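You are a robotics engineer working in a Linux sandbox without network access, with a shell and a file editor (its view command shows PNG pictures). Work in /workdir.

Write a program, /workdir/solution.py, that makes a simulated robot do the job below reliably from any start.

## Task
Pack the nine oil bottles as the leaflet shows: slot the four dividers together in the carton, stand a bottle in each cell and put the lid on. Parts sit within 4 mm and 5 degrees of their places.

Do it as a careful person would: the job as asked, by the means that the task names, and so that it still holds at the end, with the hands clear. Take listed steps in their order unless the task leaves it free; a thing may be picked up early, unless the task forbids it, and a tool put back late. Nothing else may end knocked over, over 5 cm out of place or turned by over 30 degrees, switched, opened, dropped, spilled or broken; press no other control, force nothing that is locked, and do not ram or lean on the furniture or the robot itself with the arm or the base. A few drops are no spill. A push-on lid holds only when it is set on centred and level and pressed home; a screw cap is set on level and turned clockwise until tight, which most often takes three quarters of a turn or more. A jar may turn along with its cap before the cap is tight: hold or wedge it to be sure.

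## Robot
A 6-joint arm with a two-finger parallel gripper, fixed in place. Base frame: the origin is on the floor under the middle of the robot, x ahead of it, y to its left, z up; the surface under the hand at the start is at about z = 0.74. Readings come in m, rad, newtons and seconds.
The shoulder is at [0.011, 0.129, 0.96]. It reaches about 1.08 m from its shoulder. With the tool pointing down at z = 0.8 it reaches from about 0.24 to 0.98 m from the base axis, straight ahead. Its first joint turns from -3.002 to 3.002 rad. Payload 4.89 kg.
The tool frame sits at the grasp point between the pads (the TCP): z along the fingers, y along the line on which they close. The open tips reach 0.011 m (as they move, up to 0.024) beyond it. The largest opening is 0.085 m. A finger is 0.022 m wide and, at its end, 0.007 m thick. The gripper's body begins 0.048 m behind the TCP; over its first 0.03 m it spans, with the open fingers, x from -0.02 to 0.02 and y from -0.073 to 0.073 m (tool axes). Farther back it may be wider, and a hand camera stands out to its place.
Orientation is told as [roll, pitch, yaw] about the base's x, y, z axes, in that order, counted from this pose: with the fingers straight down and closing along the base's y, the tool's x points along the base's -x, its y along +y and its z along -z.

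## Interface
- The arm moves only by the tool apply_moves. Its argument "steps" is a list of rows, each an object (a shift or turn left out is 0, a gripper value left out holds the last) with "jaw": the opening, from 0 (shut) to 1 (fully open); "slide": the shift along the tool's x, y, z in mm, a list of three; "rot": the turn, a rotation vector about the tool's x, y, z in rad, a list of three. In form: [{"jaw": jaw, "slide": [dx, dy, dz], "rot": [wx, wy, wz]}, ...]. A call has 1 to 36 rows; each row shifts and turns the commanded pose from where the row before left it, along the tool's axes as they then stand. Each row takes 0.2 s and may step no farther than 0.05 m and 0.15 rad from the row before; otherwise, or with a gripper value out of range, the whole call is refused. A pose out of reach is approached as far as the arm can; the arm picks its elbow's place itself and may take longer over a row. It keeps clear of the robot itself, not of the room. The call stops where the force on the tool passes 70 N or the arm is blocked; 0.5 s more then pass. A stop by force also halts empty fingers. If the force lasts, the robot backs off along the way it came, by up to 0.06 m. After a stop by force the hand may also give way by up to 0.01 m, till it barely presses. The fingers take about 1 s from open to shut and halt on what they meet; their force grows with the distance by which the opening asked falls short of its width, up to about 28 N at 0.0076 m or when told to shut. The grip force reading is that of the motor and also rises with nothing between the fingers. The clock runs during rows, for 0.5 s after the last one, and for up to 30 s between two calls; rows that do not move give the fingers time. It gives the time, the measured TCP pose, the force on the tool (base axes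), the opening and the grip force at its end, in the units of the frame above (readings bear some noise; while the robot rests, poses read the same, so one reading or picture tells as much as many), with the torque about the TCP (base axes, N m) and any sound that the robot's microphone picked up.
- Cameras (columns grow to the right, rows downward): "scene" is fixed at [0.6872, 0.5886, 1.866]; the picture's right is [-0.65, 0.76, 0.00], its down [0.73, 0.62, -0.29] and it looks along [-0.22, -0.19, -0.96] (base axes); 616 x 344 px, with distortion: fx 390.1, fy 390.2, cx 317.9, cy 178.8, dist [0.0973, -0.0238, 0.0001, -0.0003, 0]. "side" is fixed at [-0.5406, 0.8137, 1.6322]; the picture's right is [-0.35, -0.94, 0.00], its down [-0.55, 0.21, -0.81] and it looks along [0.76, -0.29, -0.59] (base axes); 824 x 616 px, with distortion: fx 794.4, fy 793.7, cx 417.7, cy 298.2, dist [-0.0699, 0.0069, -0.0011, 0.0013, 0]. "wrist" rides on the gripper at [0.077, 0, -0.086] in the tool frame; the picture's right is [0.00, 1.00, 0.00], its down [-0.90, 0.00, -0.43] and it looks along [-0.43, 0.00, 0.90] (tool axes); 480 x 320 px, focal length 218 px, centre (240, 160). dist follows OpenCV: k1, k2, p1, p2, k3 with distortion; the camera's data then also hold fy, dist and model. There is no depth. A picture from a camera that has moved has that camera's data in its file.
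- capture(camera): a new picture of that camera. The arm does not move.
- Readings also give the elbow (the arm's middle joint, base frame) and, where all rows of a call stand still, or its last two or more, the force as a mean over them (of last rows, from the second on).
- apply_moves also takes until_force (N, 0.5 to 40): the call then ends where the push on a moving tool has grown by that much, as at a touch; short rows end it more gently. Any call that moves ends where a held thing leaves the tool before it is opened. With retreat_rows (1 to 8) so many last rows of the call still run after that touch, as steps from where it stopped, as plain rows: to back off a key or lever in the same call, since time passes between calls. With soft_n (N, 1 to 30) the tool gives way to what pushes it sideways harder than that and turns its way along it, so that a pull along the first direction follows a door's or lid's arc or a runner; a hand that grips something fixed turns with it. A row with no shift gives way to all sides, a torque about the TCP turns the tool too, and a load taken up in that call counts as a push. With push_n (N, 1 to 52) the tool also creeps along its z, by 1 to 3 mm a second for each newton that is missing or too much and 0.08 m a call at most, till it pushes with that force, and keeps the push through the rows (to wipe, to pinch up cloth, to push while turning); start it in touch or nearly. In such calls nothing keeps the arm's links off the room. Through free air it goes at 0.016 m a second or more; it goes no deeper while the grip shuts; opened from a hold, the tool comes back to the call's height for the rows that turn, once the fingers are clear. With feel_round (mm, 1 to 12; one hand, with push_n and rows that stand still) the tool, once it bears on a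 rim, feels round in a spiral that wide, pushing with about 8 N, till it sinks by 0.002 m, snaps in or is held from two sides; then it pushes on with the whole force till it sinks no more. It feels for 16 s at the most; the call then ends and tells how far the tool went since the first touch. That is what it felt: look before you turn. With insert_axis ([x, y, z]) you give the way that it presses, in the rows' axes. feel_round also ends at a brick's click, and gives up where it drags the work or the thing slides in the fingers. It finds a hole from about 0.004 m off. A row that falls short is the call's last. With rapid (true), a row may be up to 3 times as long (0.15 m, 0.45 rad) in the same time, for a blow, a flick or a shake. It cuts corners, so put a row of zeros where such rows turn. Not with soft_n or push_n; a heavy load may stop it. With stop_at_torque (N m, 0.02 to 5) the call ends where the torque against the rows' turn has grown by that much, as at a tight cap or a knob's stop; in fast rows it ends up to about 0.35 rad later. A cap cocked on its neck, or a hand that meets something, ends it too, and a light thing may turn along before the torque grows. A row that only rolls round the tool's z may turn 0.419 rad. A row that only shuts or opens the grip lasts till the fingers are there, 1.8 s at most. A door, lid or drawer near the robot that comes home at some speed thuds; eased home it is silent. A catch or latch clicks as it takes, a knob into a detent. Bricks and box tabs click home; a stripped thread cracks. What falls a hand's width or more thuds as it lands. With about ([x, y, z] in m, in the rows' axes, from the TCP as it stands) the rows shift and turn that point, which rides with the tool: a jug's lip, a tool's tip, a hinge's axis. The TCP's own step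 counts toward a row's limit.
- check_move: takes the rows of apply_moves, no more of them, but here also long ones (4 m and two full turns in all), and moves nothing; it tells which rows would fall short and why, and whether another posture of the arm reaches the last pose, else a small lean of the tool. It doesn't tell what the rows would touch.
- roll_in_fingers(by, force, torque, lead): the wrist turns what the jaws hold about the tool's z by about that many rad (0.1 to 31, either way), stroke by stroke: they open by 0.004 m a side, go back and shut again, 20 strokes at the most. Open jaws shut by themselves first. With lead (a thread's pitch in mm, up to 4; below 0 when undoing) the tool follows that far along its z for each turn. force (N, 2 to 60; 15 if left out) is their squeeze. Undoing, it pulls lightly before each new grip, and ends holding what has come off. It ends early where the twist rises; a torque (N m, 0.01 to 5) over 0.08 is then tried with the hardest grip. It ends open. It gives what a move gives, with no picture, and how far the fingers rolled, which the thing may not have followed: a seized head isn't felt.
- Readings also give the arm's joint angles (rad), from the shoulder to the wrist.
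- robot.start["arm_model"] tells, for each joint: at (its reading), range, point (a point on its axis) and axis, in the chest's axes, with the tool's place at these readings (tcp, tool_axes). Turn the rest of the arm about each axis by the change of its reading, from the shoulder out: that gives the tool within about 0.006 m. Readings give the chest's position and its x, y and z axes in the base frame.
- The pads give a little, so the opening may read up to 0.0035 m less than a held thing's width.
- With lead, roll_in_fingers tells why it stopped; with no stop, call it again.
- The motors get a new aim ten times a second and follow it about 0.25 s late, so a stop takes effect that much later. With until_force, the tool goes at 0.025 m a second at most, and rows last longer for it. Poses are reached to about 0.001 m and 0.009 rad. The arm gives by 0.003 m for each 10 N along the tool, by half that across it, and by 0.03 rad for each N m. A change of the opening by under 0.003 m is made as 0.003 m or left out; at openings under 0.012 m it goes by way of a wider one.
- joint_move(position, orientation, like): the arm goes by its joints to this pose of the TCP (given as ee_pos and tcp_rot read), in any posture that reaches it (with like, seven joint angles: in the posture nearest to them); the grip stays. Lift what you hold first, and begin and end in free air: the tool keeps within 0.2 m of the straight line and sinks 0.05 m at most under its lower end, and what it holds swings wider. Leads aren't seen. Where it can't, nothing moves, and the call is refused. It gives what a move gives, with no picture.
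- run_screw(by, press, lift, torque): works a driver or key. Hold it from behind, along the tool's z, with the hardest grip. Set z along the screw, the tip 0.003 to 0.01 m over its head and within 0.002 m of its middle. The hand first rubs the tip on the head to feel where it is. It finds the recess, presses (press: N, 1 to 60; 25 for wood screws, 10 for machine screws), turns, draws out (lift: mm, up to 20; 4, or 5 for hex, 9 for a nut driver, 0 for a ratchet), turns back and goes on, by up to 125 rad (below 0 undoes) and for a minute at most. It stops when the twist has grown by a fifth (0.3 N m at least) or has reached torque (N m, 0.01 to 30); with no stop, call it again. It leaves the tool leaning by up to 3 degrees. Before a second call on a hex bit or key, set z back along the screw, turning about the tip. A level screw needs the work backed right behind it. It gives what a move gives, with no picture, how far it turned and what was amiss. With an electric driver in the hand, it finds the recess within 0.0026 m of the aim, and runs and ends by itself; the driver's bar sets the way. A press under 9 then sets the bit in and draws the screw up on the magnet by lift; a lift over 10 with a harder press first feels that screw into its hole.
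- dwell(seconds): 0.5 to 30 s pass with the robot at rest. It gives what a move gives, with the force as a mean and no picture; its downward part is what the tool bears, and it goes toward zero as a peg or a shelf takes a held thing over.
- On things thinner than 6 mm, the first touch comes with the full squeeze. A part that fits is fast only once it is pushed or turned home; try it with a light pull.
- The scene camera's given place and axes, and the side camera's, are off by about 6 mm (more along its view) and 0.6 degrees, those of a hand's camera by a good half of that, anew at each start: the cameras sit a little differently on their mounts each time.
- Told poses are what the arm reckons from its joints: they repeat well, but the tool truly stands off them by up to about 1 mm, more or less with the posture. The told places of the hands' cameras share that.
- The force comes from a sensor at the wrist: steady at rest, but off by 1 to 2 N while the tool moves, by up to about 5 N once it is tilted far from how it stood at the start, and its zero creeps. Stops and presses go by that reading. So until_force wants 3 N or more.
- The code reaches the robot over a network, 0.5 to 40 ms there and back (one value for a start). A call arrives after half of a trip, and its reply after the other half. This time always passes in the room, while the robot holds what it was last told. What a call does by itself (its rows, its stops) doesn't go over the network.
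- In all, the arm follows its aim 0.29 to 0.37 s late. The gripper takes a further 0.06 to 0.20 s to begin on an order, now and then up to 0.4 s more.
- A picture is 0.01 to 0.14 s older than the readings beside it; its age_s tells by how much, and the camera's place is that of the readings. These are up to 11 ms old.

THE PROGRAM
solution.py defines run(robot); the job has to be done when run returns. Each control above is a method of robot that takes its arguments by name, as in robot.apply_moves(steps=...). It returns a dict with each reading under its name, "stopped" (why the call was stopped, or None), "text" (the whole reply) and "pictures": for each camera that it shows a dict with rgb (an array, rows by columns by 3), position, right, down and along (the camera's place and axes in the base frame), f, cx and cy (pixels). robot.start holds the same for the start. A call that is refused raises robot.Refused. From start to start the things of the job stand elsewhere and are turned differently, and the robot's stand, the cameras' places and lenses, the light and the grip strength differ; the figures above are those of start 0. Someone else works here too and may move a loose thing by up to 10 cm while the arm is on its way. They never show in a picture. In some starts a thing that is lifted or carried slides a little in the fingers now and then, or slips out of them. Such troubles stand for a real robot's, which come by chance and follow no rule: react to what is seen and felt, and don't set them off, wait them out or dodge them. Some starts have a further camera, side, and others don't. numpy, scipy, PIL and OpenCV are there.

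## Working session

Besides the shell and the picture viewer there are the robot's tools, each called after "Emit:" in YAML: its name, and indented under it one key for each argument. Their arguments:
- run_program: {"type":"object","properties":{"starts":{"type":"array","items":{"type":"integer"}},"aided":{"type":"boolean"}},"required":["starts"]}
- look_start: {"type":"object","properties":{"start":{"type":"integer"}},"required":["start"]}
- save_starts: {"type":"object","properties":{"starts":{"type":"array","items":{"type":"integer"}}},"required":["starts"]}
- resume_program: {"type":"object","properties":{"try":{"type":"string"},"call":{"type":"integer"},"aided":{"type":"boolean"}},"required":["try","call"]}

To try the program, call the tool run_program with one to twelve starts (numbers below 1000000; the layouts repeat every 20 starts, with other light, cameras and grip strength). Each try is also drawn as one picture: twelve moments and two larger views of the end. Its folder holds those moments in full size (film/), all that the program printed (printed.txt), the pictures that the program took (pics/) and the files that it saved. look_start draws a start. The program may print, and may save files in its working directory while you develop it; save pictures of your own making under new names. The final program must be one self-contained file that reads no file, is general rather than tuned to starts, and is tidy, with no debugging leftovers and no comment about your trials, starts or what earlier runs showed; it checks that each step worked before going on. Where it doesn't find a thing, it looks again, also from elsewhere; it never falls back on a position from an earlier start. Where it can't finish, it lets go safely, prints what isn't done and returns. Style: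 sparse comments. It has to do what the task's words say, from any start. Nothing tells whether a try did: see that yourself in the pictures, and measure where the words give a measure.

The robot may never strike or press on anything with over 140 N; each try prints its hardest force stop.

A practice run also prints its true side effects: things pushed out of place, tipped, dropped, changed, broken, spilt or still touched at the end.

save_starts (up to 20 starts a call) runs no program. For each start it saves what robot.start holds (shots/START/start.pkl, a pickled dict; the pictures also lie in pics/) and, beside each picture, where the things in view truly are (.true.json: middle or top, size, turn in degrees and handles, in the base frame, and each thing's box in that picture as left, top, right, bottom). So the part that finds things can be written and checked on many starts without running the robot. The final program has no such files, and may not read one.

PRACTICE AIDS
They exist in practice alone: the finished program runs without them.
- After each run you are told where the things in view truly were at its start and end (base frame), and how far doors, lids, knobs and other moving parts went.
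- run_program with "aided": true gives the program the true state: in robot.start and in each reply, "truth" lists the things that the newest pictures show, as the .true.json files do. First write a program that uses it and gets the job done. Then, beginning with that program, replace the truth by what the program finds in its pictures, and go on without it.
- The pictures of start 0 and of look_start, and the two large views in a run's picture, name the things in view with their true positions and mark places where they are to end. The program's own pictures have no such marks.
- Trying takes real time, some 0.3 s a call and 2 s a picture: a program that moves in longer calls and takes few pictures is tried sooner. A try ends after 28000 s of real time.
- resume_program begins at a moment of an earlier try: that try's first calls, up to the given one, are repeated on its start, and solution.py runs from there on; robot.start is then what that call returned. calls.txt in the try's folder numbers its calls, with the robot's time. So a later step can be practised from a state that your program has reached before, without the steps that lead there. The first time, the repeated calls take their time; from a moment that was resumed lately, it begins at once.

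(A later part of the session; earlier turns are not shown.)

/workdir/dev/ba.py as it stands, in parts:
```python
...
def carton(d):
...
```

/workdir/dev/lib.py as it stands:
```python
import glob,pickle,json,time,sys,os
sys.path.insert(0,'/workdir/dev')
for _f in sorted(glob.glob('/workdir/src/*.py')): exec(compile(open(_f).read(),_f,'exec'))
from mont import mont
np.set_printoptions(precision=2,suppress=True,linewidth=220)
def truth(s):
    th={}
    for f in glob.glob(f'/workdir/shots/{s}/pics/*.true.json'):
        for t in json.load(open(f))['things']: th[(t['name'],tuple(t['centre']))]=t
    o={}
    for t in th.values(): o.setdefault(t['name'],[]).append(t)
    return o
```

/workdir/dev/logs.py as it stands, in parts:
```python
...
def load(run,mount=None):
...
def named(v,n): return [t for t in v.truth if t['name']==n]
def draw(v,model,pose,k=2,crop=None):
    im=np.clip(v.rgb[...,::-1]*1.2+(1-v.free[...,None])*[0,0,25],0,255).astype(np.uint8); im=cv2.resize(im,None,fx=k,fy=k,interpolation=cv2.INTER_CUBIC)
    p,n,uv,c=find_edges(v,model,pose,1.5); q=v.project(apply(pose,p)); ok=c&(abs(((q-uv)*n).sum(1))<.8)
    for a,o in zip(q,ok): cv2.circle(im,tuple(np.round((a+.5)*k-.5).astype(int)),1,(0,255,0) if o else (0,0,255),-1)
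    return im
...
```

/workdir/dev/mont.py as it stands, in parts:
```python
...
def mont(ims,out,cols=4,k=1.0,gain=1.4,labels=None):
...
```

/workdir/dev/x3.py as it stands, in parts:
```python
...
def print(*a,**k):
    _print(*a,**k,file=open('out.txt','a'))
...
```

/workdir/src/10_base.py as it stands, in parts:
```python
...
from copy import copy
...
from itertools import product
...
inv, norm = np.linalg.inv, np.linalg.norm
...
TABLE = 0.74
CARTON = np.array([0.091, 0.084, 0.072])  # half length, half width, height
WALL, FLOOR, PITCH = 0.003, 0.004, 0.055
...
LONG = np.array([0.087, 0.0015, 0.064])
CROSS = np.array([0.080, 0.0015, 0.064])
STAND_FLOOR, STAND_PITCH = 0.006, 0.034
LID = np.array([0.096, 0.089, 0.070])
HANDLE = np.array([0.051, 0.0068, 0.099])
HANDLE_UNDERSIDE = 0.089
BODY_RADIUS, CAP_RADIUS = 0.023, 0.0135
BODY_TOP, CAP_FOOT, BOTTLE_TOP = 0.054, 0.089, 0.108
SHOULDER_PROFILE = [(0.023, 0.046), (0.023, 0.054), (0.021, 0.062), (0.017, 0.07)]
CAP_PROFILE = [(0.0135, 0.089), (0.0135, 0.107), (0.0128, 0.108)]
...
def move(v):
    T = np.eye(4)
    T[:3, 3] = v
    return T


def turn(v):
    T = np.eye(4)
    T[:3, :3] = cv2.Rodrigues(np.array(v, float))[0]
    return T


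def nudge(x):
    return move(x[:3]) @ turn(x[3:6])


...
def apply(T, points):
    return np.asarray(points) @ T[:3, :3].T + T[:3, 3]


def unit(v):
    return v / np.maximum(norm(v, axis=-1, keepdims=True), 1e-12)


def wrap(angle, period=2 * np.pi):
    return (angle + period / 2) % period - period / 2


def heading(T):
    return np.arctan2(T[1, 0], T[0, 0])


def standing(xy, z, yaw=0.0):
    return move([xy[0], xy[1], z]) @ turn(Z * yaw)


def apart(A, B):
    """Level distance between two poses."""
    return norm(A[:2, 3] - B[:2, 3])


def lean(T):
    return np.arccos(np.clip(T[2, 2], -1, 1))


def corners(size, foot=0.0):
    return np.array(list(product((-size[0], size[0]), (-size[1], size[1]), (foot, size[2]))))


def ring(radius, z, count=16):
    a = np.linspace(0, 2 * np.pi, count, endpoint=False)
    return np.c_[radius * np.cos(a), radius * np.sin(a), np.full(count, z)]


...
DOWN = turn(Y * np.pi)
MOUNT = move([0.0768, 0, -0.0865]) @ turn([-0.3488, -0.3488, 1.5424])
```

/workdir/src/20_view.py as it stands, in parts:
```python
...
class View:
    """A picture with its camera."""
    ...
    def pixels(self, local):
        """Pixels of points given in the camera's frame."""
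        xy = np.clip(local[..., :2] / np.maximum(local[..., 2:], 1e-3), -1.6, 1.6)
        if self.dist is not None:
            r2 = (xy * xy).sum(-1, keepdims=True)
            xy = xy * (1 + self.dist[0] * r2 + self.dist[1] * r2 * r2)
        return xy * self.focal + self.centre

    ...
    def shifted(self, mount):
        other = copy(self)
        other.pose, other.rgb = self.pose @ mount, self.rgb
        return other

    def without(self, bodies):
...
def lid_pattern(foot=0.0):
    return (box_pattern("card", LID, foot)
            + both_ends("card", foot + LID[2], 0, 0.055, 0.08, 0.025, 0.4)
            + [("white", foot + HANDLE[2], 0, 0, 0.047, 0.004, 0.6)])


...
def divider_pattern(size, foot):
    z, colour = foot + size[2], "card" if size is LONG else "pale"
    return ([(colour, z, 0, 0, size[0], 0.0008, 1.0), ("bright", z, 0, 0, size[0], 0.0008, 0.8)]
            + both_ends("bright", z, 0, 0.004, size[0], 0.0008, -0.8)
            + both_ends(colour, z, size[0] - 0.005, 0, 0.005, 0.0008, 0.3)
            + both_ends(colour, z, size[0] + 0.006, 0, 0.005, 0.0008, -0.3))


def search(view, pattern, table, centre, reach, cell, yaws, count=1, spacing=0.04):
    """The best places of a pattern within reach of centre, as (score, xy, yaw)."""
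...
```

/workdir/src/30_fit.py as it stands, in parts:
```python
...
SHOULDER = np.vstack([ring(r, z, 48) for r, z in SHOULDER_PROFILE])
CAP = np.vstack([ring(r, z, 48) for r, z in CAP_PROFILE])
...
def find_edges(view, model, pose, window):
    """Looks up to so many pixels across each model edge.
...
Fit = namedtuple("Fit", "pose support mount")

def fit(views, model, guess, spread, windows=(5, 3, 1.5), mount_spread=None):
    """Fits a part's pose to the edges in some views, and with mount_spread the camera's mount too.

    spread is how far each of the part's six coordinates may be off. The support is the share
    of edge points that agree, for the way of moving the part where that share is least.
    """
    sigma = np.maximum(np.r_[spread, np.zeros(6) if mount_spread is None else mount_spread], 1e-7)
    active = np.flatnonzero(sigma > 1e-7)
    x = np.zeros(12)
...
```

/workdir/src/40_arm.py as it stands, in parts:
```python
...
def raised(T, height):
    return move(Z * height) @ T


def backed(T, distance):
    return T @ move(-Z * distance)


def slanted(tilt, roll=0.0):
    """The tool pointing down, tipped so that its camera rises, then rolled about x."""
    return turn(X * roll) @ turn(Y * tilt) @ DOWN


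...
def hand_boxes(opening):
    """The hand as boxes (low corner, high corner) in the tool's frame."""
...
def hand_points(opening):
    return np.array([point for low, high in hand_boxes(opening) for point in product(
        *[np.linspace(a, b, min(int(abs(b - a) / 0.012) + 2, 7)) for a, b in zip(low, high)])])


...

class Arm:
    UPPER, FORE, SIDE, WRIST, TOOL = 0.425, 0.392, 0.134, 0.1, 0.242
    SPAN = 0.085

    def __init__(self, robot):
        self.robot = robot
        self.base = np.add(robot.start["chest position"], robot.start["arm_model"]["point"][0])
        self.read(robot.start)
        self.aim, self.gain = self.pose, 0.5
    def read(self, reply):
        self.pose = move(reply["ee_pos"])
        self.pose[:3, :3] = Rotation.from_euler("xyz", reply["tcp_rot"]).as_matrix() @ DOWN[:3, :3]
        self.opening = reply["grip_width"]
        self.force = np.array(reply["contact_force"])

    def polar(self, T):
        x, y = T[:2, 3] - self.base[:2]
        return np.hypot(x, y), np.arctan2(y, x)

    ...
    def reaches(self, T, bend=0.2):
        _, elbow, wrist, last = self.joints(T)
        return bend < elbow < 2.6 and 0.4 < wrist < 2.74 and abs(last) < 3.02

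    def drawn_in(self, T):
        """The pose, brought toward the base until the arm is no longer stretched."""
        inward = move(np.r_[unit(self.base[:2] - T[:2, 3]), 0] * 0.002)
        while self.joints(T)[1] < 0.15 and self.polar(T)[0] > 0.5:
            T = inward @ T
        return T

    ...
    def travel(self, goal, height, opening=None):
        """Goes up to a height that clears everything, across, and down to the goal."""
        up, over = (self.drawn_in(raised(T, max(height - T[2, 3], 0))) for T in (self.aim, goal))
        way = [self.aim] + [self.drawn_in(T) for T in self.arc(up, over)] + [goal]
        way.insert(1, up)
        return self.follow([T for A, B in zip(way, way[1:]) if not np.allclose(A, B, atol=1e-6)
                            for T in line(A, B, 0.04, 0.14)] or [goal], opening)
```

```bash
cd /workdir; python - <<'E'
s=open('/workdir/src/10_base.py').read()
s=s.replace("SHOULDER_PROFILE = [(0.023, 0.046), (0.023, 0.054), (0.021, 0.062), (0.017, 0.07)]","SHOULDER_PROFILE = [(0.023, 0.045), (0.023, 0.0545), (0.0205, 0.062), (0.0155, 0.07)]")
s=s.replace("from functools","from dataclasses import dataclass\nfrom functools")
open('/workdir/src/10_base.py','w').write(s)
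s=open('/workdir/src/30_fit.py').read()
a=s.index("def fit(views")
s=s[:a]+'''def fit(views, model, guess, spread, windows=(5, 3, 1.5), pivot=(0, 0, 0), mount_spread=(0,) * 6):
    """Fits a part's pose to the edges in some views, and with mount_spread the camera's mount too.

    spread tells how far the part may be shifted and turned about the pivot. The support is the
    share of edge points that agree, for the way of moving the part where that share is least.
    """
    sigma = np.r_[spread, mount_spread]
    free = np.flatnonzero(sigma)
    sigma, x = sigma[free], np.zeros(12)

    def posed(x):
        return guess @ move(pivot) @ nudge(x[:6]) @ inv(move(pivot)), nudge(x[6:])

    def misses(x, found):
        pose, mount = posed(x)
        return np.concatenate([((v.pixels(apply(inv(v.pose @ mount) @ pose, point)) - uv) * normal).sum(1)
                               for v, (point, normal, uv, _) in zip(views, found)])

    for window in windows:
        pose, mount = posed(x)
        found = [find_edges(v.shifted(mount), model, pose, window) for v in views]
        clear = np.concatenate([f[3] for f in found])
        if clear.sum() < 12:
            return Fit(guess, 0.0, np.eye(4))
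        miss, start = misses(x, found), x[free]
        slope = np.column_stack([misses(x + 1e-5 * np.eye(12)[i], found) - miss for i in free]) / 1e-5
        for scale in np.geomspace(1.5 * window, window / 2, 6):
            left = miss + slope @ (x[free] - start)
            weighted = slope.T * clear / (1 + (left / scale)**2)**2 / (0.5 * window)**2
            x[free] -= np.linalg.solve(weighted @ slope + np.diag(sigma**-2.0),
                                       weighted @ left + x[free] / sigma**2)

    agree = clear & (np.abs(misses(x, found)) < 0.8)
    loose = slope[:, (free < 6) & (sigma >= np.where(free < 3, 0.003, 0.03))]
    everything = loose.T @ loose + 1e-3 * np.eye(loose.shape[1])
    support = eigh(loose[agree].T @ loose[agree], everything, eigvals_only=True)[0]
    pose, mount = posed(x)
    return Fit(pose, min(support, agree.mean()), mount)
'''
open('/workdir/src/30_fit.py','w').write(s)
E
cat > src/50_parts.py <<'E'


# ---------------------------------------------------------------- the parts

@dataclass(eq=False)
class Kind:
    name: str
    size: np.ndarray
    edges: object  # edge model
    pattern: list  # colour pattern
    cell: float  # grid on which the pattern is searched for
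    solids: list  # for clearance, in the part's frame
    foot: float = 0.0  # height over the table at which it waits
    round: bool = False
    grasps: list = ()  # (cost, tool pose in the part's frame)
    opening: float = 0.0
    widths: tuple = (0, 0)  # what the jaws may read when they hold it
    play: tuple = ()  # how it may shift in the fingers


@dataclass(eq=False)
class Part:
    kind: Kind
    pose: np.ndarray


def prism(size, at=(0, 0, 0), radius=0.0):
    return move(at), np.array(size), radius


def divider_kind(name, size):
    grasps = [(abs(tilt) + 80 * back, move(Z * (size[2] - 0.008 + back)) @ slanted(tilt))
              for tilt in np.radians(range(-15, 45, 5)) for back in (0, 0.004, 0.008, 0.012)]
    return Kind(name, size, partial(divider_edges, size), divider_pattern(size, STAND_FLOOR), 0.001,
                [prism(size)], foot=STAND_FLOOR, grasps=grasps, opening=0.02, widths=(0.0012, 0.005),
                play=(0.003, 0.0005, 0.01, 0.003, 0.005, 0.004))


def handle_grasps(opening):
    """Square grips of the bar and, for a lid that is out of their reach, grips across its corners."""
    grasps = []
    for tilt, roll in product(np.radians(range(0, 45, 5)), np.radians((0, 22, -22, 30, -30, 37, -37, 44, -44))):
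        G = move(Z * (HANDLE[2] + HANDLE_UNDERSIDE) / 2) @ slanted(tilt, roll)
        back = (LID[2] + 0.0025 - apply(G, hand_points(opening))[:, 2].min()) / -G[2, 2]
        grasps.append((100 * back + (2 if roll else 2 * abs(tilt - 0.3)), backed(G, back)))
    return grasps


CARTON_KIND = Kind(
    "carton", CARTON, carton_edges, CARTON_PATTERN, 0.003,
    [prism((0.005, CARTON[1], CARTON[2]), (s * (CARTON[0] - 0.005), 0, 0)) for s in (1, -1)]
    + [prism((CARTON[0], WALL / 2, CARTON[2]), (0, s * (CARTON[1] - WALL / 2), 0)) for s in (1, -1)],
    opening=0.026, widths=(0.0012, 0.013))
LONG_KIND = divider_kind("long divider", LONG)
CROSS_KIND = divider_kind("cross divider", CROSS)
BOTTLE_KIND = Kind(
    "bottle", np.array([BODY_RADIUS, BODY_RADIUS, BOTTLE_TOP]), bottle_edges, BOTTLE_PATTERN, 0.002,
    [prism((0, 0, 0.066), radius=BODY_RADIUS), prism((0, 0, BOTTLE_TOP), radius=CAP_RADIUS)], round=True,
    grasps=[(abs(tilt - 0.3), backed(move(Z * 0.099) @ slanted(tilt), 0.004))
            for tilt in np.radians(range(0, 55, 5))],
    opening=0.043, widths=(0.023, 0.03), play=(0.003, 0.0007, 0.01, 0.006, 0.04, 0))
LID_KIND = Kind(
    "lid", LID, lid_edges, lid_pattern(), 0.003, [prism(LID), prism(HANDLE)],
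    grasps=handle_grasps(0.026), opening=0.026, widths=(0.008, 0.02),
    play=(0.003, 0.003, 0.005, 0.06, 0.06, 0.01))

LID_SEAT = move(Z * (FLOOR + BOTTLE_TOP + WALL + 0.001 - LID[2]))
LONG_SEATS = [standing((0, s * PITCH / 2), FLOOR) for s in (1, -1)]
CROSS_SEATS = [standing((s * PITCH / 2, 0), FLOOR, np.pi / 2) for s in (1, -1)]


def solids_of(parts):
    return [(part.pose @ T, size, radius) for part in parts for T, size, radius in part.kind.solids]


def bodies_of(part):
    """Convex point sets that cover a part in a picture."""
    if part.kind.round:
        return [apply(part.pose, CAP), apply(part.pose, np.r_[SHOULDER, ring(BODY_RADIUS, 0.02)])]
    return [apply(pose, corners(size)) for pose, size, _ in solids_of([part])]


def turned_like(pose, like, kind):
    """Of the poses that look the same, the one that is turned most like another."""
    spin = heading(inv(pose) @ like)
    return pose @ turn(Z * (spin if kind.round else spin - wrap(spin, np.pi)))
E
cat > src/60_eyes.py <<'E'


# ---------------------------------------------------------------- looking

ON_TABLE = (0.01, 0.01, 0.0006, 0, 0, 0.1)
SURE, LIKELY = 0.5, 0.33  # support asked of a new sighting, and of a part that is where it was


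class Eyes:
    def __init__(self, robot, arm):
        self.robot, self.arm = robot, arm
        self.mount, self.table = MOUNT, TABLE

    def snap(self):
        """A picture of the hand's camera, less the fingers."""
        view = View(self.robot.capture(camera="wrist")["pictures"]["wrist"])
        tool = view.pose @ inv(MOUNT)
        tool[:3, 3] = self.arm.pose[:3, 3]
        view.pose = tool @ self.mount
        view.free[-15:] = 0
        fingers = [list(product(*zip(*box))) for box in hand_boxes(self.arm.opening)[4:]]
        return view.without([apply(tool, points) for points in fingers])

    def tool(self, view):
        return view.pose @ inv(self.mount)

    def look_at(self, xy, distance, spin=0.2, slope=0.0):
        """Goes where the hand's camera sees a place clear of the fingers, and takes a picture."""
        target = standing(xy, self.table + 0.06)
        ahead = distance * unit(np.array([0, -0.2, 1]))
        for slope in np.arange(slope, 0.9, 0.05):
            T = turn(Z * self.arm.polar(target)[1]) @ turn(-Y * slope) @ turn(Z * (np.pi + spin)) @ slanted(0.25)
            T = move(target[:3, 3] - apply(T @ MOUNT, ahead)) @ T
            T = raised(T, max(self.table + EMPTY_HEIGHT - T[2, 3], 0))
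            if self.arm.reaches(T, 0.3):
                break
        self.arm.travel(self.arm.drawn_in(T), self.table + EMPTY_HEIGHT)
        return self.snap()

    def confirm(self, view, kind, pose, need=LIKELY):
        """The exact pose of a standing part that is about where it is thought to be, or None."""
        pose = standing(pose[:2, 3], pose[2, 3], heading(pose))
        spread = np.multiply(ON_TABLE, (1, 1, 1, 1, 1, not kind.round))
        fits = [fit([view], kind.edges, pose, spread, windows) for windows in ((3, 1.5), (9, 5, 3, 1.5))]
        best = max(fits, key=lambda f: f.support)
        return best.pose if best.support >= need else None

    def candidates(self, view, kind, centre, reach, count):
        step = min(3.5 * kind.cell / kind.size[0], 0.09)
        yaws = [0] if kind.round else np.arange(0, np.pi, step)
        hits = search(view, kind.pattern, self.table, centre, reach, kind.cell, yaws, count, 0.025)
        return [standing(xy, self.table + kind.foot, yaw) for score, xy, yaw in hits if score > 0.35]

    def recognise(self, view, kind, centre, reach, count=3):
        """Poses of all standing parts of a kind within reach of a place."""
        poses = []
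        for guess in self.candidates(view, kind, centre, reach, count):
            pose = self.confirm(view, kind, guess, SURE)
            if pose is not None and all(apart(pose, other) > 0.02 for other in poses):
                poses.append(pose)
        return poses

    def calibrate(self, views, carton):
        """Finds the camera's true place on the hand from views of the carton; returns the carton."""
        result = fit(views, carton_edges, carton, (0.01, 0.01, 0.002, 0, 0, 0.1), (9, 6, 4, 3, 2, 1.5),
                     mount_spread=(0.004,) * 3 + (0.008,) * 3)
        if result.support < SURE:
            return None
        self.mount, self.table = self.mount @ result.mount, result.pose[2, 3]
        for view in views:
            view.pose = view.pose @ result.mount
        return result.pose

    def in_hand(self, view, kind, held):
        """The pose of a held part in the tool's frame, which may have slid since held."""
        tool = self.tool(view)
        pivot = inv(held)[:3, 3]
        best = None
        for drop in (0, 0.005, 0.01, 0.015, 0.02, 0.025):
            result = fit([view], kind.edges, raised(tool @ held, -drop), kind.play, (6, 3, 1.5), pivot)
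            if best is None or result.support > best.support + 0.1:
                best = result
        return inv(tool) @ best.pose if best.support >= LIKELY else None
E
sed -i 's/^class Arm:/EMPTY_HEIGHT = 0.18  # of the TCP over the table, when the empty hand travels\nCARRY_HEIGHT = 0.128  # of the underside of a carried part\n\n\nclass Arm:/' src/40_arm.py
cd dev; cat > t6.py <<'E'
from logs import *
K={'long divider':LONG_KIND,'cross divider':CROSS_KIND,'oil bottle':BOTTLE_KIND,'carton lid':LID_KIND}
def tp(t,k):
    T=standing(t['centre'],t['centre'][2]-t['size'][2]/2,np.radians(t['yaw'])); return T
ims=[]
for run in sys.argv[1:]:
    M=pickle.load(open(f'/workdir/runs/{run}/mount.pkl','rb')); vs=load(run,M); E=Eyes(None,None); E.mount=M
    for v in vs:
        n='oil bottle' if 'bottle' in v.tag else 'carton lid' if 'lid' in v.tag else v.tag.rsplit(' ',1)[0]
        if n not in K or not named(v,n): continue
        k=K[n]; t=min(named(v,n),key=lambda t:norm(v.tool[:3,3]-t['centre'])); T=turned_like(tp(t,k),v.tool@DOWN,k); st=v.tag.split()[-1]
        if st=='hover': print(); print(v.i,v.tag[:7],end=' ')
        if st in('hover','open','shut'):
            spread = np.multiply(ON_TABLE, (1, 1, 1, 1, 1, not k.round)); f=fit([v],k.edges,T,spread); print(st[:2],'%.2f'%f.support,end=' ')
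            if st=='shut': held=inv(v.tool)@f.pose; d0=inv(f.pose)@T
        if st in('shut','lift1','entry'):
            fs=[fit([v],k.edges,raised(v.tool@held,-d),k.play,(6,3,1.5),inv(held)[:3,3]) for d in (0,.005,.01,.015,.02,.025)]
            f=fs[0]
            for g in fs:
                if g.support>f.support+.1: f=g
            c=np.array([0,0,t['size'][2]/2]); e=f.pose[:3,:3].T@(apply(f.pose@d0,c)-t['centre'])*1000
            print('|',st[:2],'%.2f'%f.support,e.round(1),'%.1f/%d'%(np.degrees(lean(f.pose)),t['tilt']),end=' ')
            if f.support<.45 or abs(e).max()>2.5: ims.append(draw(v,k.edges,f.pose))
if ims: mont(ims[:9],'/workdir/v/a.png',3,1.35,1)
E
python t6.py 010_start6 010_start19
```

```text
1 long di ho 0.86 op 0.73 sh 1.00 | sh 1.00 [ 0.5 -0.   3.5] 0.0/0 | li 1.00 [0.2 0.2 3.1] 0.0/0 | en 0.54 [ 0.3 -0.5  2. ] 0.2/0 
12 long di ho 1.00 op 0.00 sh 1.00 | sh 1.00 [ 0.7 -0.1  4.2] 0.0/0 | li 1.00 [ 0.4 -0.2  4.1] 0.0/0 | en 0.00 [-0.3 -1.5 -0.7] 0.3/0 
23 cross d ho 1.00 op 0.86 sh 1.00 | sh 1.00 [ 0.2 -0.1  4.7] 0.0/0 | li 1.00 [ 0.  -0.4  4.8] 0.0/0 | en 1.00 [-0.1 -0.6  3.8] 0.4/0 
34 cross d ho 1.00 op 0.66 sh 1.00 | sh 1.00 [ 1.  -0.1  4.6] 0.0/0 | li 1.00 [ 0.7 -0.2  4.9] 0.0/0 
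42 cross d ho 1.00 op 0.66 sh 1.00 | sh 1.00 [ 1.  -0.1  4.4] 0.0/0 | li 1.00 [1.3 0.1 4. ] 0.0/0 | en 1.00 [ 2.8 -0.1  1.9] 0.3/0 
53 bottle0 ho 0.96 op 0.93 sh 0.79 | sh 0.80 [-0.1  0.   0.7] 0.1/0 | li 0.79 [-0.8 -0.8  0.7] 0.0/0 | en 0.71 [ 0.1 -0.8  0.9] 0.6/0 
64 bottle1 ho 1.00 op 0.93 sh 0.74 | sh 0.90 [-0.2 -0.1  0.1] 0.3/1 | li 1.00 [-0.1 -0.6  0.6] 0.4/1 | en 0.97 [ 0.1 -0.   1.8] 1.0/0 
75 bottle2 ho 0.98 op 0.94 sh 0.73 | sh 0.62 [0.1 0.  0.2] 0.3/0 | li 0.78 [ 1.  -0.   1.1] 1.8/1 | en 0.72 [ 0.  -0.   0.2] 0.4/1 
86 bottle3 ho 1.00 op 0.85 sh 0.76 | sh 0.68 [-0.1 -0.1  0.6] 0.1/1 | li 0.70 [ 0.1  0.1 -0.5] 0.1/1 | en 0.88 [-1.1 -0.6  1.5] 1.8/2 
97 bottle4 ho 1.00 op 0.94 sh 0.77 | sh 0.83 [-0.1 -0.1  0.4] 0.2/1 | li 0.96 [-0.2 -0.3 -0.5] 0.2/1 | en 0.86 [ 0.3 -0.9  0.8] 0.3/0 
108 bottle5 ho 1.00 op 0.92 sh 0.89 | sh 0.78 [0.1 0.  0.4] 0.4/0 | li 0.71 [-0.   0.1  0.4] 0.5/0 | en 0.82 [-0.2 -0.2  0.1] 0.3/0 
119 bottle6 ho 1.00 op 0.93 sh 0.80 | sh 0.76 [-0.1 -0.1  0. ] 0.2/1 | li 0.66 [ 0.4 -0.3 -0.2] 0.2/1 | en 0.91 [-0.2 -1.4 -0.4] 0.3/1 
130 bottle7 ho 1.00 op 0.73 sh 0.85 | sh 0.62 [-0.1  0.1  0.4] 0.1/1 | li 0.95 [ 0.6 -0.3  0.9] 2.1/1 | en 0.82 [-0.4 -0.8 -0.3] 0.0/1 
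141 bottle8 ho 1.00 op 0.95 sh 0.78 | sh 0.77 [-0.1 -0.   0.4] 0.1/0 | li 0.85 [-0.5  0.1  1.2] 0.1/0 | en 0.79 [-0.9 -0.2 -0.1] 0.1/0 
152 lid hov ho 0.87 op 0.77 sh 0.86 | sh 0.45 [-0.  -0.   0.1] 0.1/0 | li 0.60 [ 0.4 -0.2  0.1] 0.3/0 | en 0.43 [-1.8  1.1  0.5] 3.0/4 
3 long di ho 1.00 op 0.81 sh 0.89 | sh 0.92 [2.5 0.1 5.6] 0.0/0 | li 1.00 [2.6 0.3 4.5] 0.0/0 | en 0.96 [ 1.8 -0.9  3.9] 0.3/1 
14 long di ho 1.00 op 0.75 sh 1.00 | sh 1.00 [1.  0.1 6.2] 0.0/0 | li 1.00 [0.7 0.5 2.5] 0.0/0 | en 1.00 [ 0.3 -0.2  1.1] 0.1/0 
25 cross d ho 1.00 op 0.90 sh 1.00 | sh 1.00 [0.6 0.  8.4] 0.0/0 | li 1.00 [0.6 0.9 6. ] 0.0/0 | en 1.00 [0.9 0.7 5. ] 0.1/0 
36 cross d ho 1.00 op 0.91 sh 1.00 | sh 1.00 [ 0.3 -0.   7.2] 0.0/0 | li 1.00 [-0.1 -0.5  3.7] 0.5/0 | en 1.00 [0.8 0.3 6.6] 0.4/0 
47 bottle0 ho 0.95 op 0.80 sh 0.55 | sh 0.83 [ 0.7  0.1 -0.8] 0.8/0 | li 1.00 [ 0.9  0.  -1.9] 0.7/0 | en 0.82 [0.8 0.7 2.1] 0.7/1 
58 bottle1 ho 0.97 op 0.62 sh 0.54 | sh 0.82 [ 0.7  0.  -0.8] 0.8/0 | li 0.79 [ 0.3 -0.3 -0.7] 1.0/0 | en 0.67 [-0.1 -0.4  0.2] 0.6/0 
69 bottle2 ho 0.93 op 0.71 sh 0.53 | sh 0.85 [ 0.7 -0.2 -0.9] 0.7/0 | li 0.69 [ 0.3  0.1 -1.1] 0.8/0 | en 0.73 [ 0.3 -0.3 -0.5] 0.6/0 
80 bottle3 ho 0.98 op 0.77 sh 0.74 | sh 0.79 [0.7 0.2 0.4] 1.3/0 | li 0.81 [0.5 0.1 0.5] 1.6/0 | en 0.79 [0.9 0.7 0.7] 2.1/1 
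91 bottle4 ho 0.89 op 0.56 sh 0.44 | sh 0.93 [ 1.9 -0.3 -1.9] 1.8/0 | li 0.93 [ 1.8 -0.3 -1.5] 1.8/0 | en 0.76 [ 0.2 -1.2  0.2] 1.3/0 
102 bottle5 ho 0.97 op 0.67 sh 0.56 | sh 0.90 [ 1.   0.1 -1. ] 1.2/0 | li 0.71 [ 1.1  0.  -0.9] 1.4/0 | en 0.88 [ 0.6  0.1 -1.2] 1.4/0 
113 bottle6 ho 0.91 op 0.66 sh 0.47 | sh 0.84 [ 1.3  0.  -1. ] 1.5/0 | li 0.84 [ 1.  -0.1 -1.5] 1.4/0 | en 0.84 [ 1.   0.2 -1.2] 1.0/0 
124 bottle7 ho 0.90 op 0.67 sh 0.60 | sh 0.89 [ 1.3 -0.2 -0.5] 1.8/0 | li 0.97 [ 1.1  0.  -0.9] 1.8/1 | en 0.84 [ 0.8  0.6 -2.3] 0.7/0 
135 bottle8 ho 0.94 op 0.75 sh 0.59 | sh 0.84 [ 1.  -0.1 -0.5] 1.3/0 | li 0.97 [ 0.5  0.4 -0.4] 1.8/1 | en 0.88 [ 0.3  0.1 -2.4] 0.5/0 
146 lid hov ho 0.91 op 0.70 sh 0.91 | sh 0.54 [-0.4  0.1 -0.7] 0.2/0 | li 0.54 [-0.3  0.1  0.4] 0.4/0 | en 0.32 [-0.5 -0.1  0.3] 0.4/1 
```

View /workdir/v/a.png

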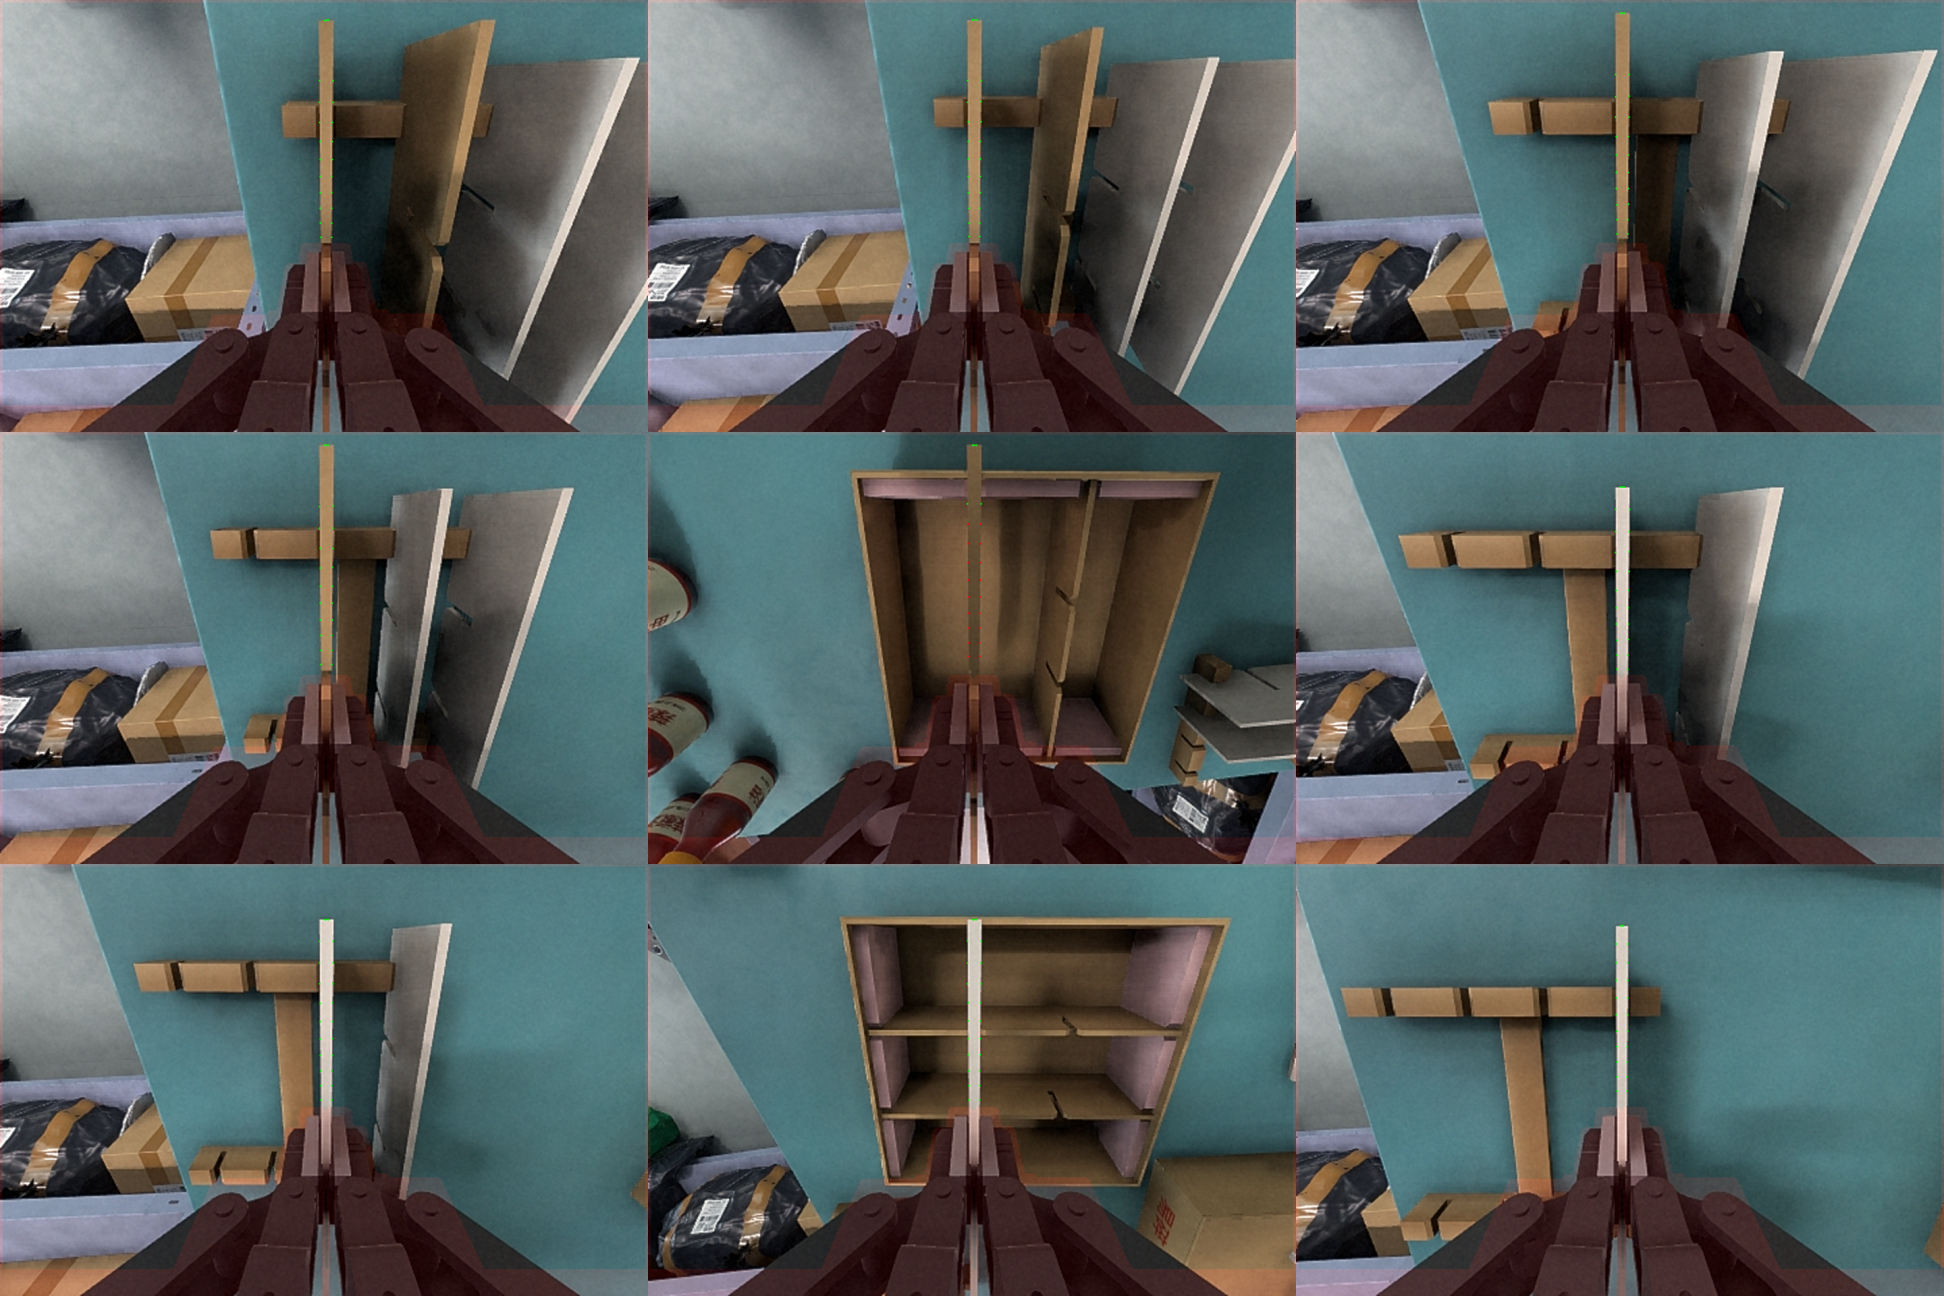

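```bash
cd /workdir && ls src dev runs && cat src/10_base.py src/20_view.py
```

```text
dev:
__pycache__
ba.py
ba2.py
col.py
k1.py
k2.py
k3.py
k4.py
kin.py
lib.py
logs.py
mont.py
plan.py
show.py
t1.py
t2.py
t3.py
t4.py
t5.py
t6.py
x1.py
x2.py
x3.py

runs:
002_start4
003_start0
004_start0
005_start1
006_start0
006_start4
007_start0
007_start3
007_start4
008_start4
009_start0
009_start3
009_start4
010_start1
010_start12
010_start19
010_start2
010_start28
010_start3
010_start35
010_start6

src:
10_base.py
20_view.py
30_fit.py
40_arm.py
50_parts.py
60_eyes.py
"""Packs nine oil bottles: dividers into the carton, a bottle into each cell, lid on.

Poses are 4 x 4 matrices in the base frame, lengths in metres. A part's frame has its
origin in the middle of its underside, x along its length and z up.
"""
from collections import namedtuple
from copy import copy
from dataclasses import dataclass
from functools import cache, cached_property, partial
from itertools import product

import cv2
import numpy as np
from scipy.linalg import eigh
from scipy.spatial.transform import Rotation

inv, norm = np.linalg.inv, np.linalg.norm
X, Y, Z = np.eye(3)

TABLE = 0.74
CARTON = np.array([0.091, 0.084, 0.072])  # half length, half width, height
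WALL, FLOOR, PITCH = 0.003, 0.004, 0.055
PAD_FACE, PAD_TOP = 0.081, 0.066
LONG = np.array([0.087, 0.0015, 0.064])
CROSS = np.array([0.080, 0.0015, 0.064])
STAND_FLOOR, STAND_PITCH = 0.006, 0.034
LID = np.array([0.096, 0.089, 0.070])
HANDLE = np.array([0.051, 0.0068, 0.099])
HANDLE_UNDERSIDE = 0.089
BODY_RADIUS, CAP_RADIUS = 0.023, 0.0135
BODY_TOP, CAP_FOOT, BOTTLE_TOP = 0.054, 0.089, 0.108
SHOULDER_PROFILE = [(0.023, 0.045), (0.023, 0.0545), (0.0205, 0.062), (0.0155, 0.07)]
CAP_PROFILE = [(0.0135, 0.089), (0.0135, 0.107), (0.0128, 0.108)]


class Failed(Exception):
    """A step did not work."""


# ---------------------------------------------------------------- geometry

def move(v):
    T = np.eye(4)
    T[:3, 3] = v
    return T


def turn(v):
    T = np.eye(4)
    T[:3, :3] = cv2.Rodrigues(np.array(v, float))[0]
    return T


def nudge(x):
    return move(x[:3]) @ turn(x[3:6])


def rotvec(T):
    return Rotation.from_matrix(T[:3, :3]).as_rotvec()


def apply(T, points):
    return np.asarray(points) @ T[:3, :3].T + T[:3, 3]


def unit(v):
    return v / np.maximum(norm(v, axis=-1, keepdims=True), 1e-12)


def wrap(angle, period=2 * np.pi):
    return (angle + period / 2) % period - period / 2


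def heading(T):
    return np.arctan2(T[1, 0], T[0, 0])


def standing(xy, z, yaw=0.0):
    return move([xy[0], xy[1], z]) @ turn(Z * yaw)


def apart(A, B):
    """Level distance between two poses."""
    return norm(A[:2, 3] - B[:2, 3])


def lean(T):
    return np.arccos(np.clip(T[2, 2], -1, 1))


def corners(size, foot=0.0):
    return np.array(list(product((-size[0], size[0]), (-size[1], size[1]), (foot, size[2]))))


def ring(radius, z, count=16):
    a = np.linspace(0, 2 * np.pi, count, endpoint=False)
    return np.c_[radius * np.cos(a), radius * np.sin(a), np.full(count, z)]


def ramp(value, low, high):
    return np.clip((value - low) / (high - low), 0, 1)


DOWN = turn(Y * np.pi)
MOUNT = move([0.0768, 0, -0.0865]) @ turn([-0.3488, -0.3488, 1.5424])


# ---------------------------------------------------------------- pictures

class View:
    """A picture with its camera."""

    def __init__(self, picture):
        self.raw = picture["rgb"].astype(np.float32)
        axes = np.array([picture[k] for k in ("right", "down", "along")]).T
        self.pose = move(picture["position"])
        self.pose[:3, :3] = Rotation.from_matrix(axes).as_matrix()
        self.focal = np.array([picture["f"], picture.get("fy", picture["f"])])
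        self.centre = np.array([picture["cx"], picture["cy"]]) - 0.5
        self.dist = picture.get("dist")
        self.free = np.zeros(self.raw.shape[:2], np.float32)
        self.free[2:-2, 2:-2] = 1

    def pixels(self, local):
        """Pixels of points given in the camera's frame."""
        xy = np.clip(local[..., :2] / np.maximum(local[..., 2:], 1e-3), -1.6, 1.6)
        if self.dist is not None:
            r2 = (xy * xy).sum(-1, keepdims=True)
            xy = xy * (1 + self.dist[0] * r2 + self.dist[1] * r2 * r2)
        return xy * self.focal + self.centre

    def project(self, points):
        return self.pixels(apply(inv(self.pose), points))

    def shifted(self, mount):
        other = copy(self)
        other.pose, other.rgb = self.pose @ mount, self.rgb
        return other

    def without(self, bodies):
        """This view less the outlines of some convex bodies, each given as points."""
        other = self.shifted(np.eye(4))
        other.free = self.free.copy()
        for points in bodies:
            hull = cv2.convexHull(np.round(self.project(points)).astype(np.int32))
            cv2.fillConvexPoly(other.free, hull, 0)
            cv2.polylines(other.free, [hull], True, 0, 3)
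        return other

    def sees(self, points):
        return sample(self.free, self.project(points)[None])[0] > 0.99

    @cached_property
    def rgb(self):
        """The picture with colour and brightness balanced on the teal table."""
        r, g, b = np.moveaxis(cv2.blur(self.raw, (5, 5)) + 1, 2, 0)
        teal = (r < 0.83 * g) & (b < 1.25 * g) & (b > 0.75 * g) & (g > 45)
        if teal.mean() < 0.04:
            return self.raw
        level = np.median(g[teal])
        cast = np.array([np.median((r / g)[teal]) / 0.67, 1, np.median((b / g)[teal]) / 1.02])
        return self.raw * (np.clip(100 / level, 0.7, 1.5) / cast**0.8).astype(np.float32)

    @cached_property
    def classes(self):
        r, g, b = np.moveaxis(np.log(cv2.GaussianBlur(self.rgb, (0, 0), 0.6) + 4), 2, 0)
        warm, blue = r - g, b - g
        lit = ramp(g, 3.0, 3.5)
        red = ramp(warm, 0.42, 0.6)
        yellow = ramp(blue, -0.55, -0.75) * ramp(g, 3.7, 4.1) * (1 - red)
        brown = ramp(warm, 0.04, 0.13) * (1 - red) * (1 - yellow) * lit
        pink = brown * ramp(blue + 0.5 * warm, -0.12, 0.0) * ramp(warm, 0.12, 0.2)
        return {
            "table": ramp(warm, -0.12, -0.25),
            "card": brown * ramp(blue, -0.1, -0.2),
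            "carton": brown,
            "pink": pink,
            "yellow": yellow,
            "red": red,
            "pale": ramp(np.abs(warm - 0.02), 0.17, 0.1) * ramp(blue, -0.24, -0.16) * ramp(g, 3.7, 4.1),
            "white": ramp(np.abs(warm), 0.17, 0.1) * ramp(blue, -0.24, -0.14) * ramp(g, 4.4, 4.7),
            "bright": r,
        }


def sample(image, uv, method=cv2.INTER_LINEAR):
    return cv2.remap(image, uv.astype(np.float32), None, method)


# ---------------------------------------------------------------- finding parts by their colours

# A pattern is a list of level patches (colour, height, x, y, half length, half width, weight).

def both_ends(colour, z, x, y, half_x, half_y, weight):
    return [(colour, z, s * x, s * y, half_x, half_y, weight / 2) for s in (1, -1)]


def surround(colour, z, size, weight, gap=0.007, half=0.005):
    return (both_ends(colour, z, size[0] + gap, 0, half, size[1], weight / 2)
            + both_ends(colour, z, 0, size[1] + gap, size[0], half, weight / 2))


def box_pattern(colour, size, foot=0.0):
    pattern = []
    for z in (foot, foot + size[2]):
        pattern += surround(colour, z, size, 0.5, gap=-0.005, half=0.004)
        pattern += surround(colour, z, size, -0.3)
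    return pattern


def lid_pattern(foot=0.0):
    return (box_pattern("card", LID, foot)
            + both_ends("card", foot + LID[2], 0, 0.055, 0.08, 0.025, 0.4)
            + [("white", foot + HANDLE[2], 0, 0, 0.047, 0.004, 0.6)])


CARTON_PATTERN = (box_pattern("carton", CARTON)
                  + both_ends("pink", PAD_TOP, 0.0835, 0, 0.003, 0.07, 0.7)
                  + [("table", CARTON[2], 0, 0, 0.08, 0.07, -0.6),
                     ("white", CARTON[2], 0, 0, 0.08, 0.07, -0.6)])

STAND_PATTERN = (
    [(colour, z, 0, y * STAND_PITCH, 0.075, 0.002, 0.125) for z in (0.068, 0.058)
     for colour, y in (("card", -1.5), ("card", -0.5), ("pale", 0.5), ("pale", 1.5))]
    + surround("table", 0.035, (0.087, 0.06), 0.4, gap=0.03, half=0.01))

BOTTLE_PATTERN = [("yellow", BOTTLE_TOP, 0, 0, 0.01, 0.01, 0.5),
                  ("yellow", CAP_FOOT, 0, 0, 0.01, 0.01, 0.5),
                  ("table", BODY_TOP, 0, 0, 0.015, 0.015, -0.5),
                  ("white", BODY_TOP, 0, 0, 0.015, 0.015, -0.5)]


def divider_pattern(size, foot):
    z, colour = foot + size[2], "card" if size is LONG else "pale"
    return ([(colour, z, 0, 0, size[0], 0.0008, 1.0), ("bright", z, 0, 0, size[0], 0.0008, 0.8)]
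            + both_ends("bright", z, 0, 0.004, size[0], 0.0008, -0.8)
            + both_ends(colour, z, size[0] - 0.005, 0, 0.005, 0.0008, 0.3)
            + both_ends(colour, z, size[0] + 0.006, 0, 0.005, 0.0008, -0.3))


def search(view, pattern, table, centre, reach, cell, yaws, count=1, spacing=0.04):
    """The best places of a pattern within reach of centre, as (score, xy, yaw)."""
    size = max(np.hypot(abs(p[2]) + p[4], abs(p[3]) + p[5]) for p in pattern)
    inner = int(reach / cell)
    outer = inner + int(size / cell) + 2
    steps = np.arange(-outer, outer + 1) * cell
    grid = np.stack(np.meshgrid(steps, steps), -1) + centre
    planes = {}
    for colour, z in {p[:2] for p in pattern}:
        uv = view.project(np.dstack([grid, np.full(grid.shape[:2], table + z)]))
        image = view.classes[colour].astype(np.float32)
        unseen = np.median(image) if colour == "bright" else 0.2
        planes[colour, z] = sample((image - unseen) * view.free, uv) + np.float32(unseen)

    core = slice(outer - inner, outer + inner + 1)
    offsets = grid[core, core] - centre
    penalty = 10 * (norm(offsets, axis=2) > reach)
    found = []
    for yaw in yaws:
        M = cv2.getRotationMatrix2D((outer, outer), np.degrees(yaw), 1)
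        turned = {key: cv2.warpAffine(plane, M, plane.shape) for key, plane in planes.items()}
        score = -penalty.astype(np.float32)
        for colour, z, x, y, half_x, half_y, weight in pattern:
            mean = cv2.blur(turned[colour, z], (2 * int(half_x / cell) + 1, 2 * int(half_y / cell) + 1))
            i, j = round(y / cell), round(x / cell)
            score += weight * mean[core.start + i:core.stop + i, core.start + j:core.stop + j]
        for _ in range(count):
            _, best, _, (j, i) = cv2.minMaxLoc(score)
            found.append((best, centre + turn(Z * yaw)[:2, :2] @ offsets[i, j], yaw))
            cv2.circle(score, (j, i), int(spacing / cell), -10, -1)
    kept = []
    for hit in sorted(found, key=lambda h: -h[0]):
        if len(kept) < count and all(norm(hit[1] - k[1]) > spacing for k in kept):
            kept.append(hit)
    return kept
```

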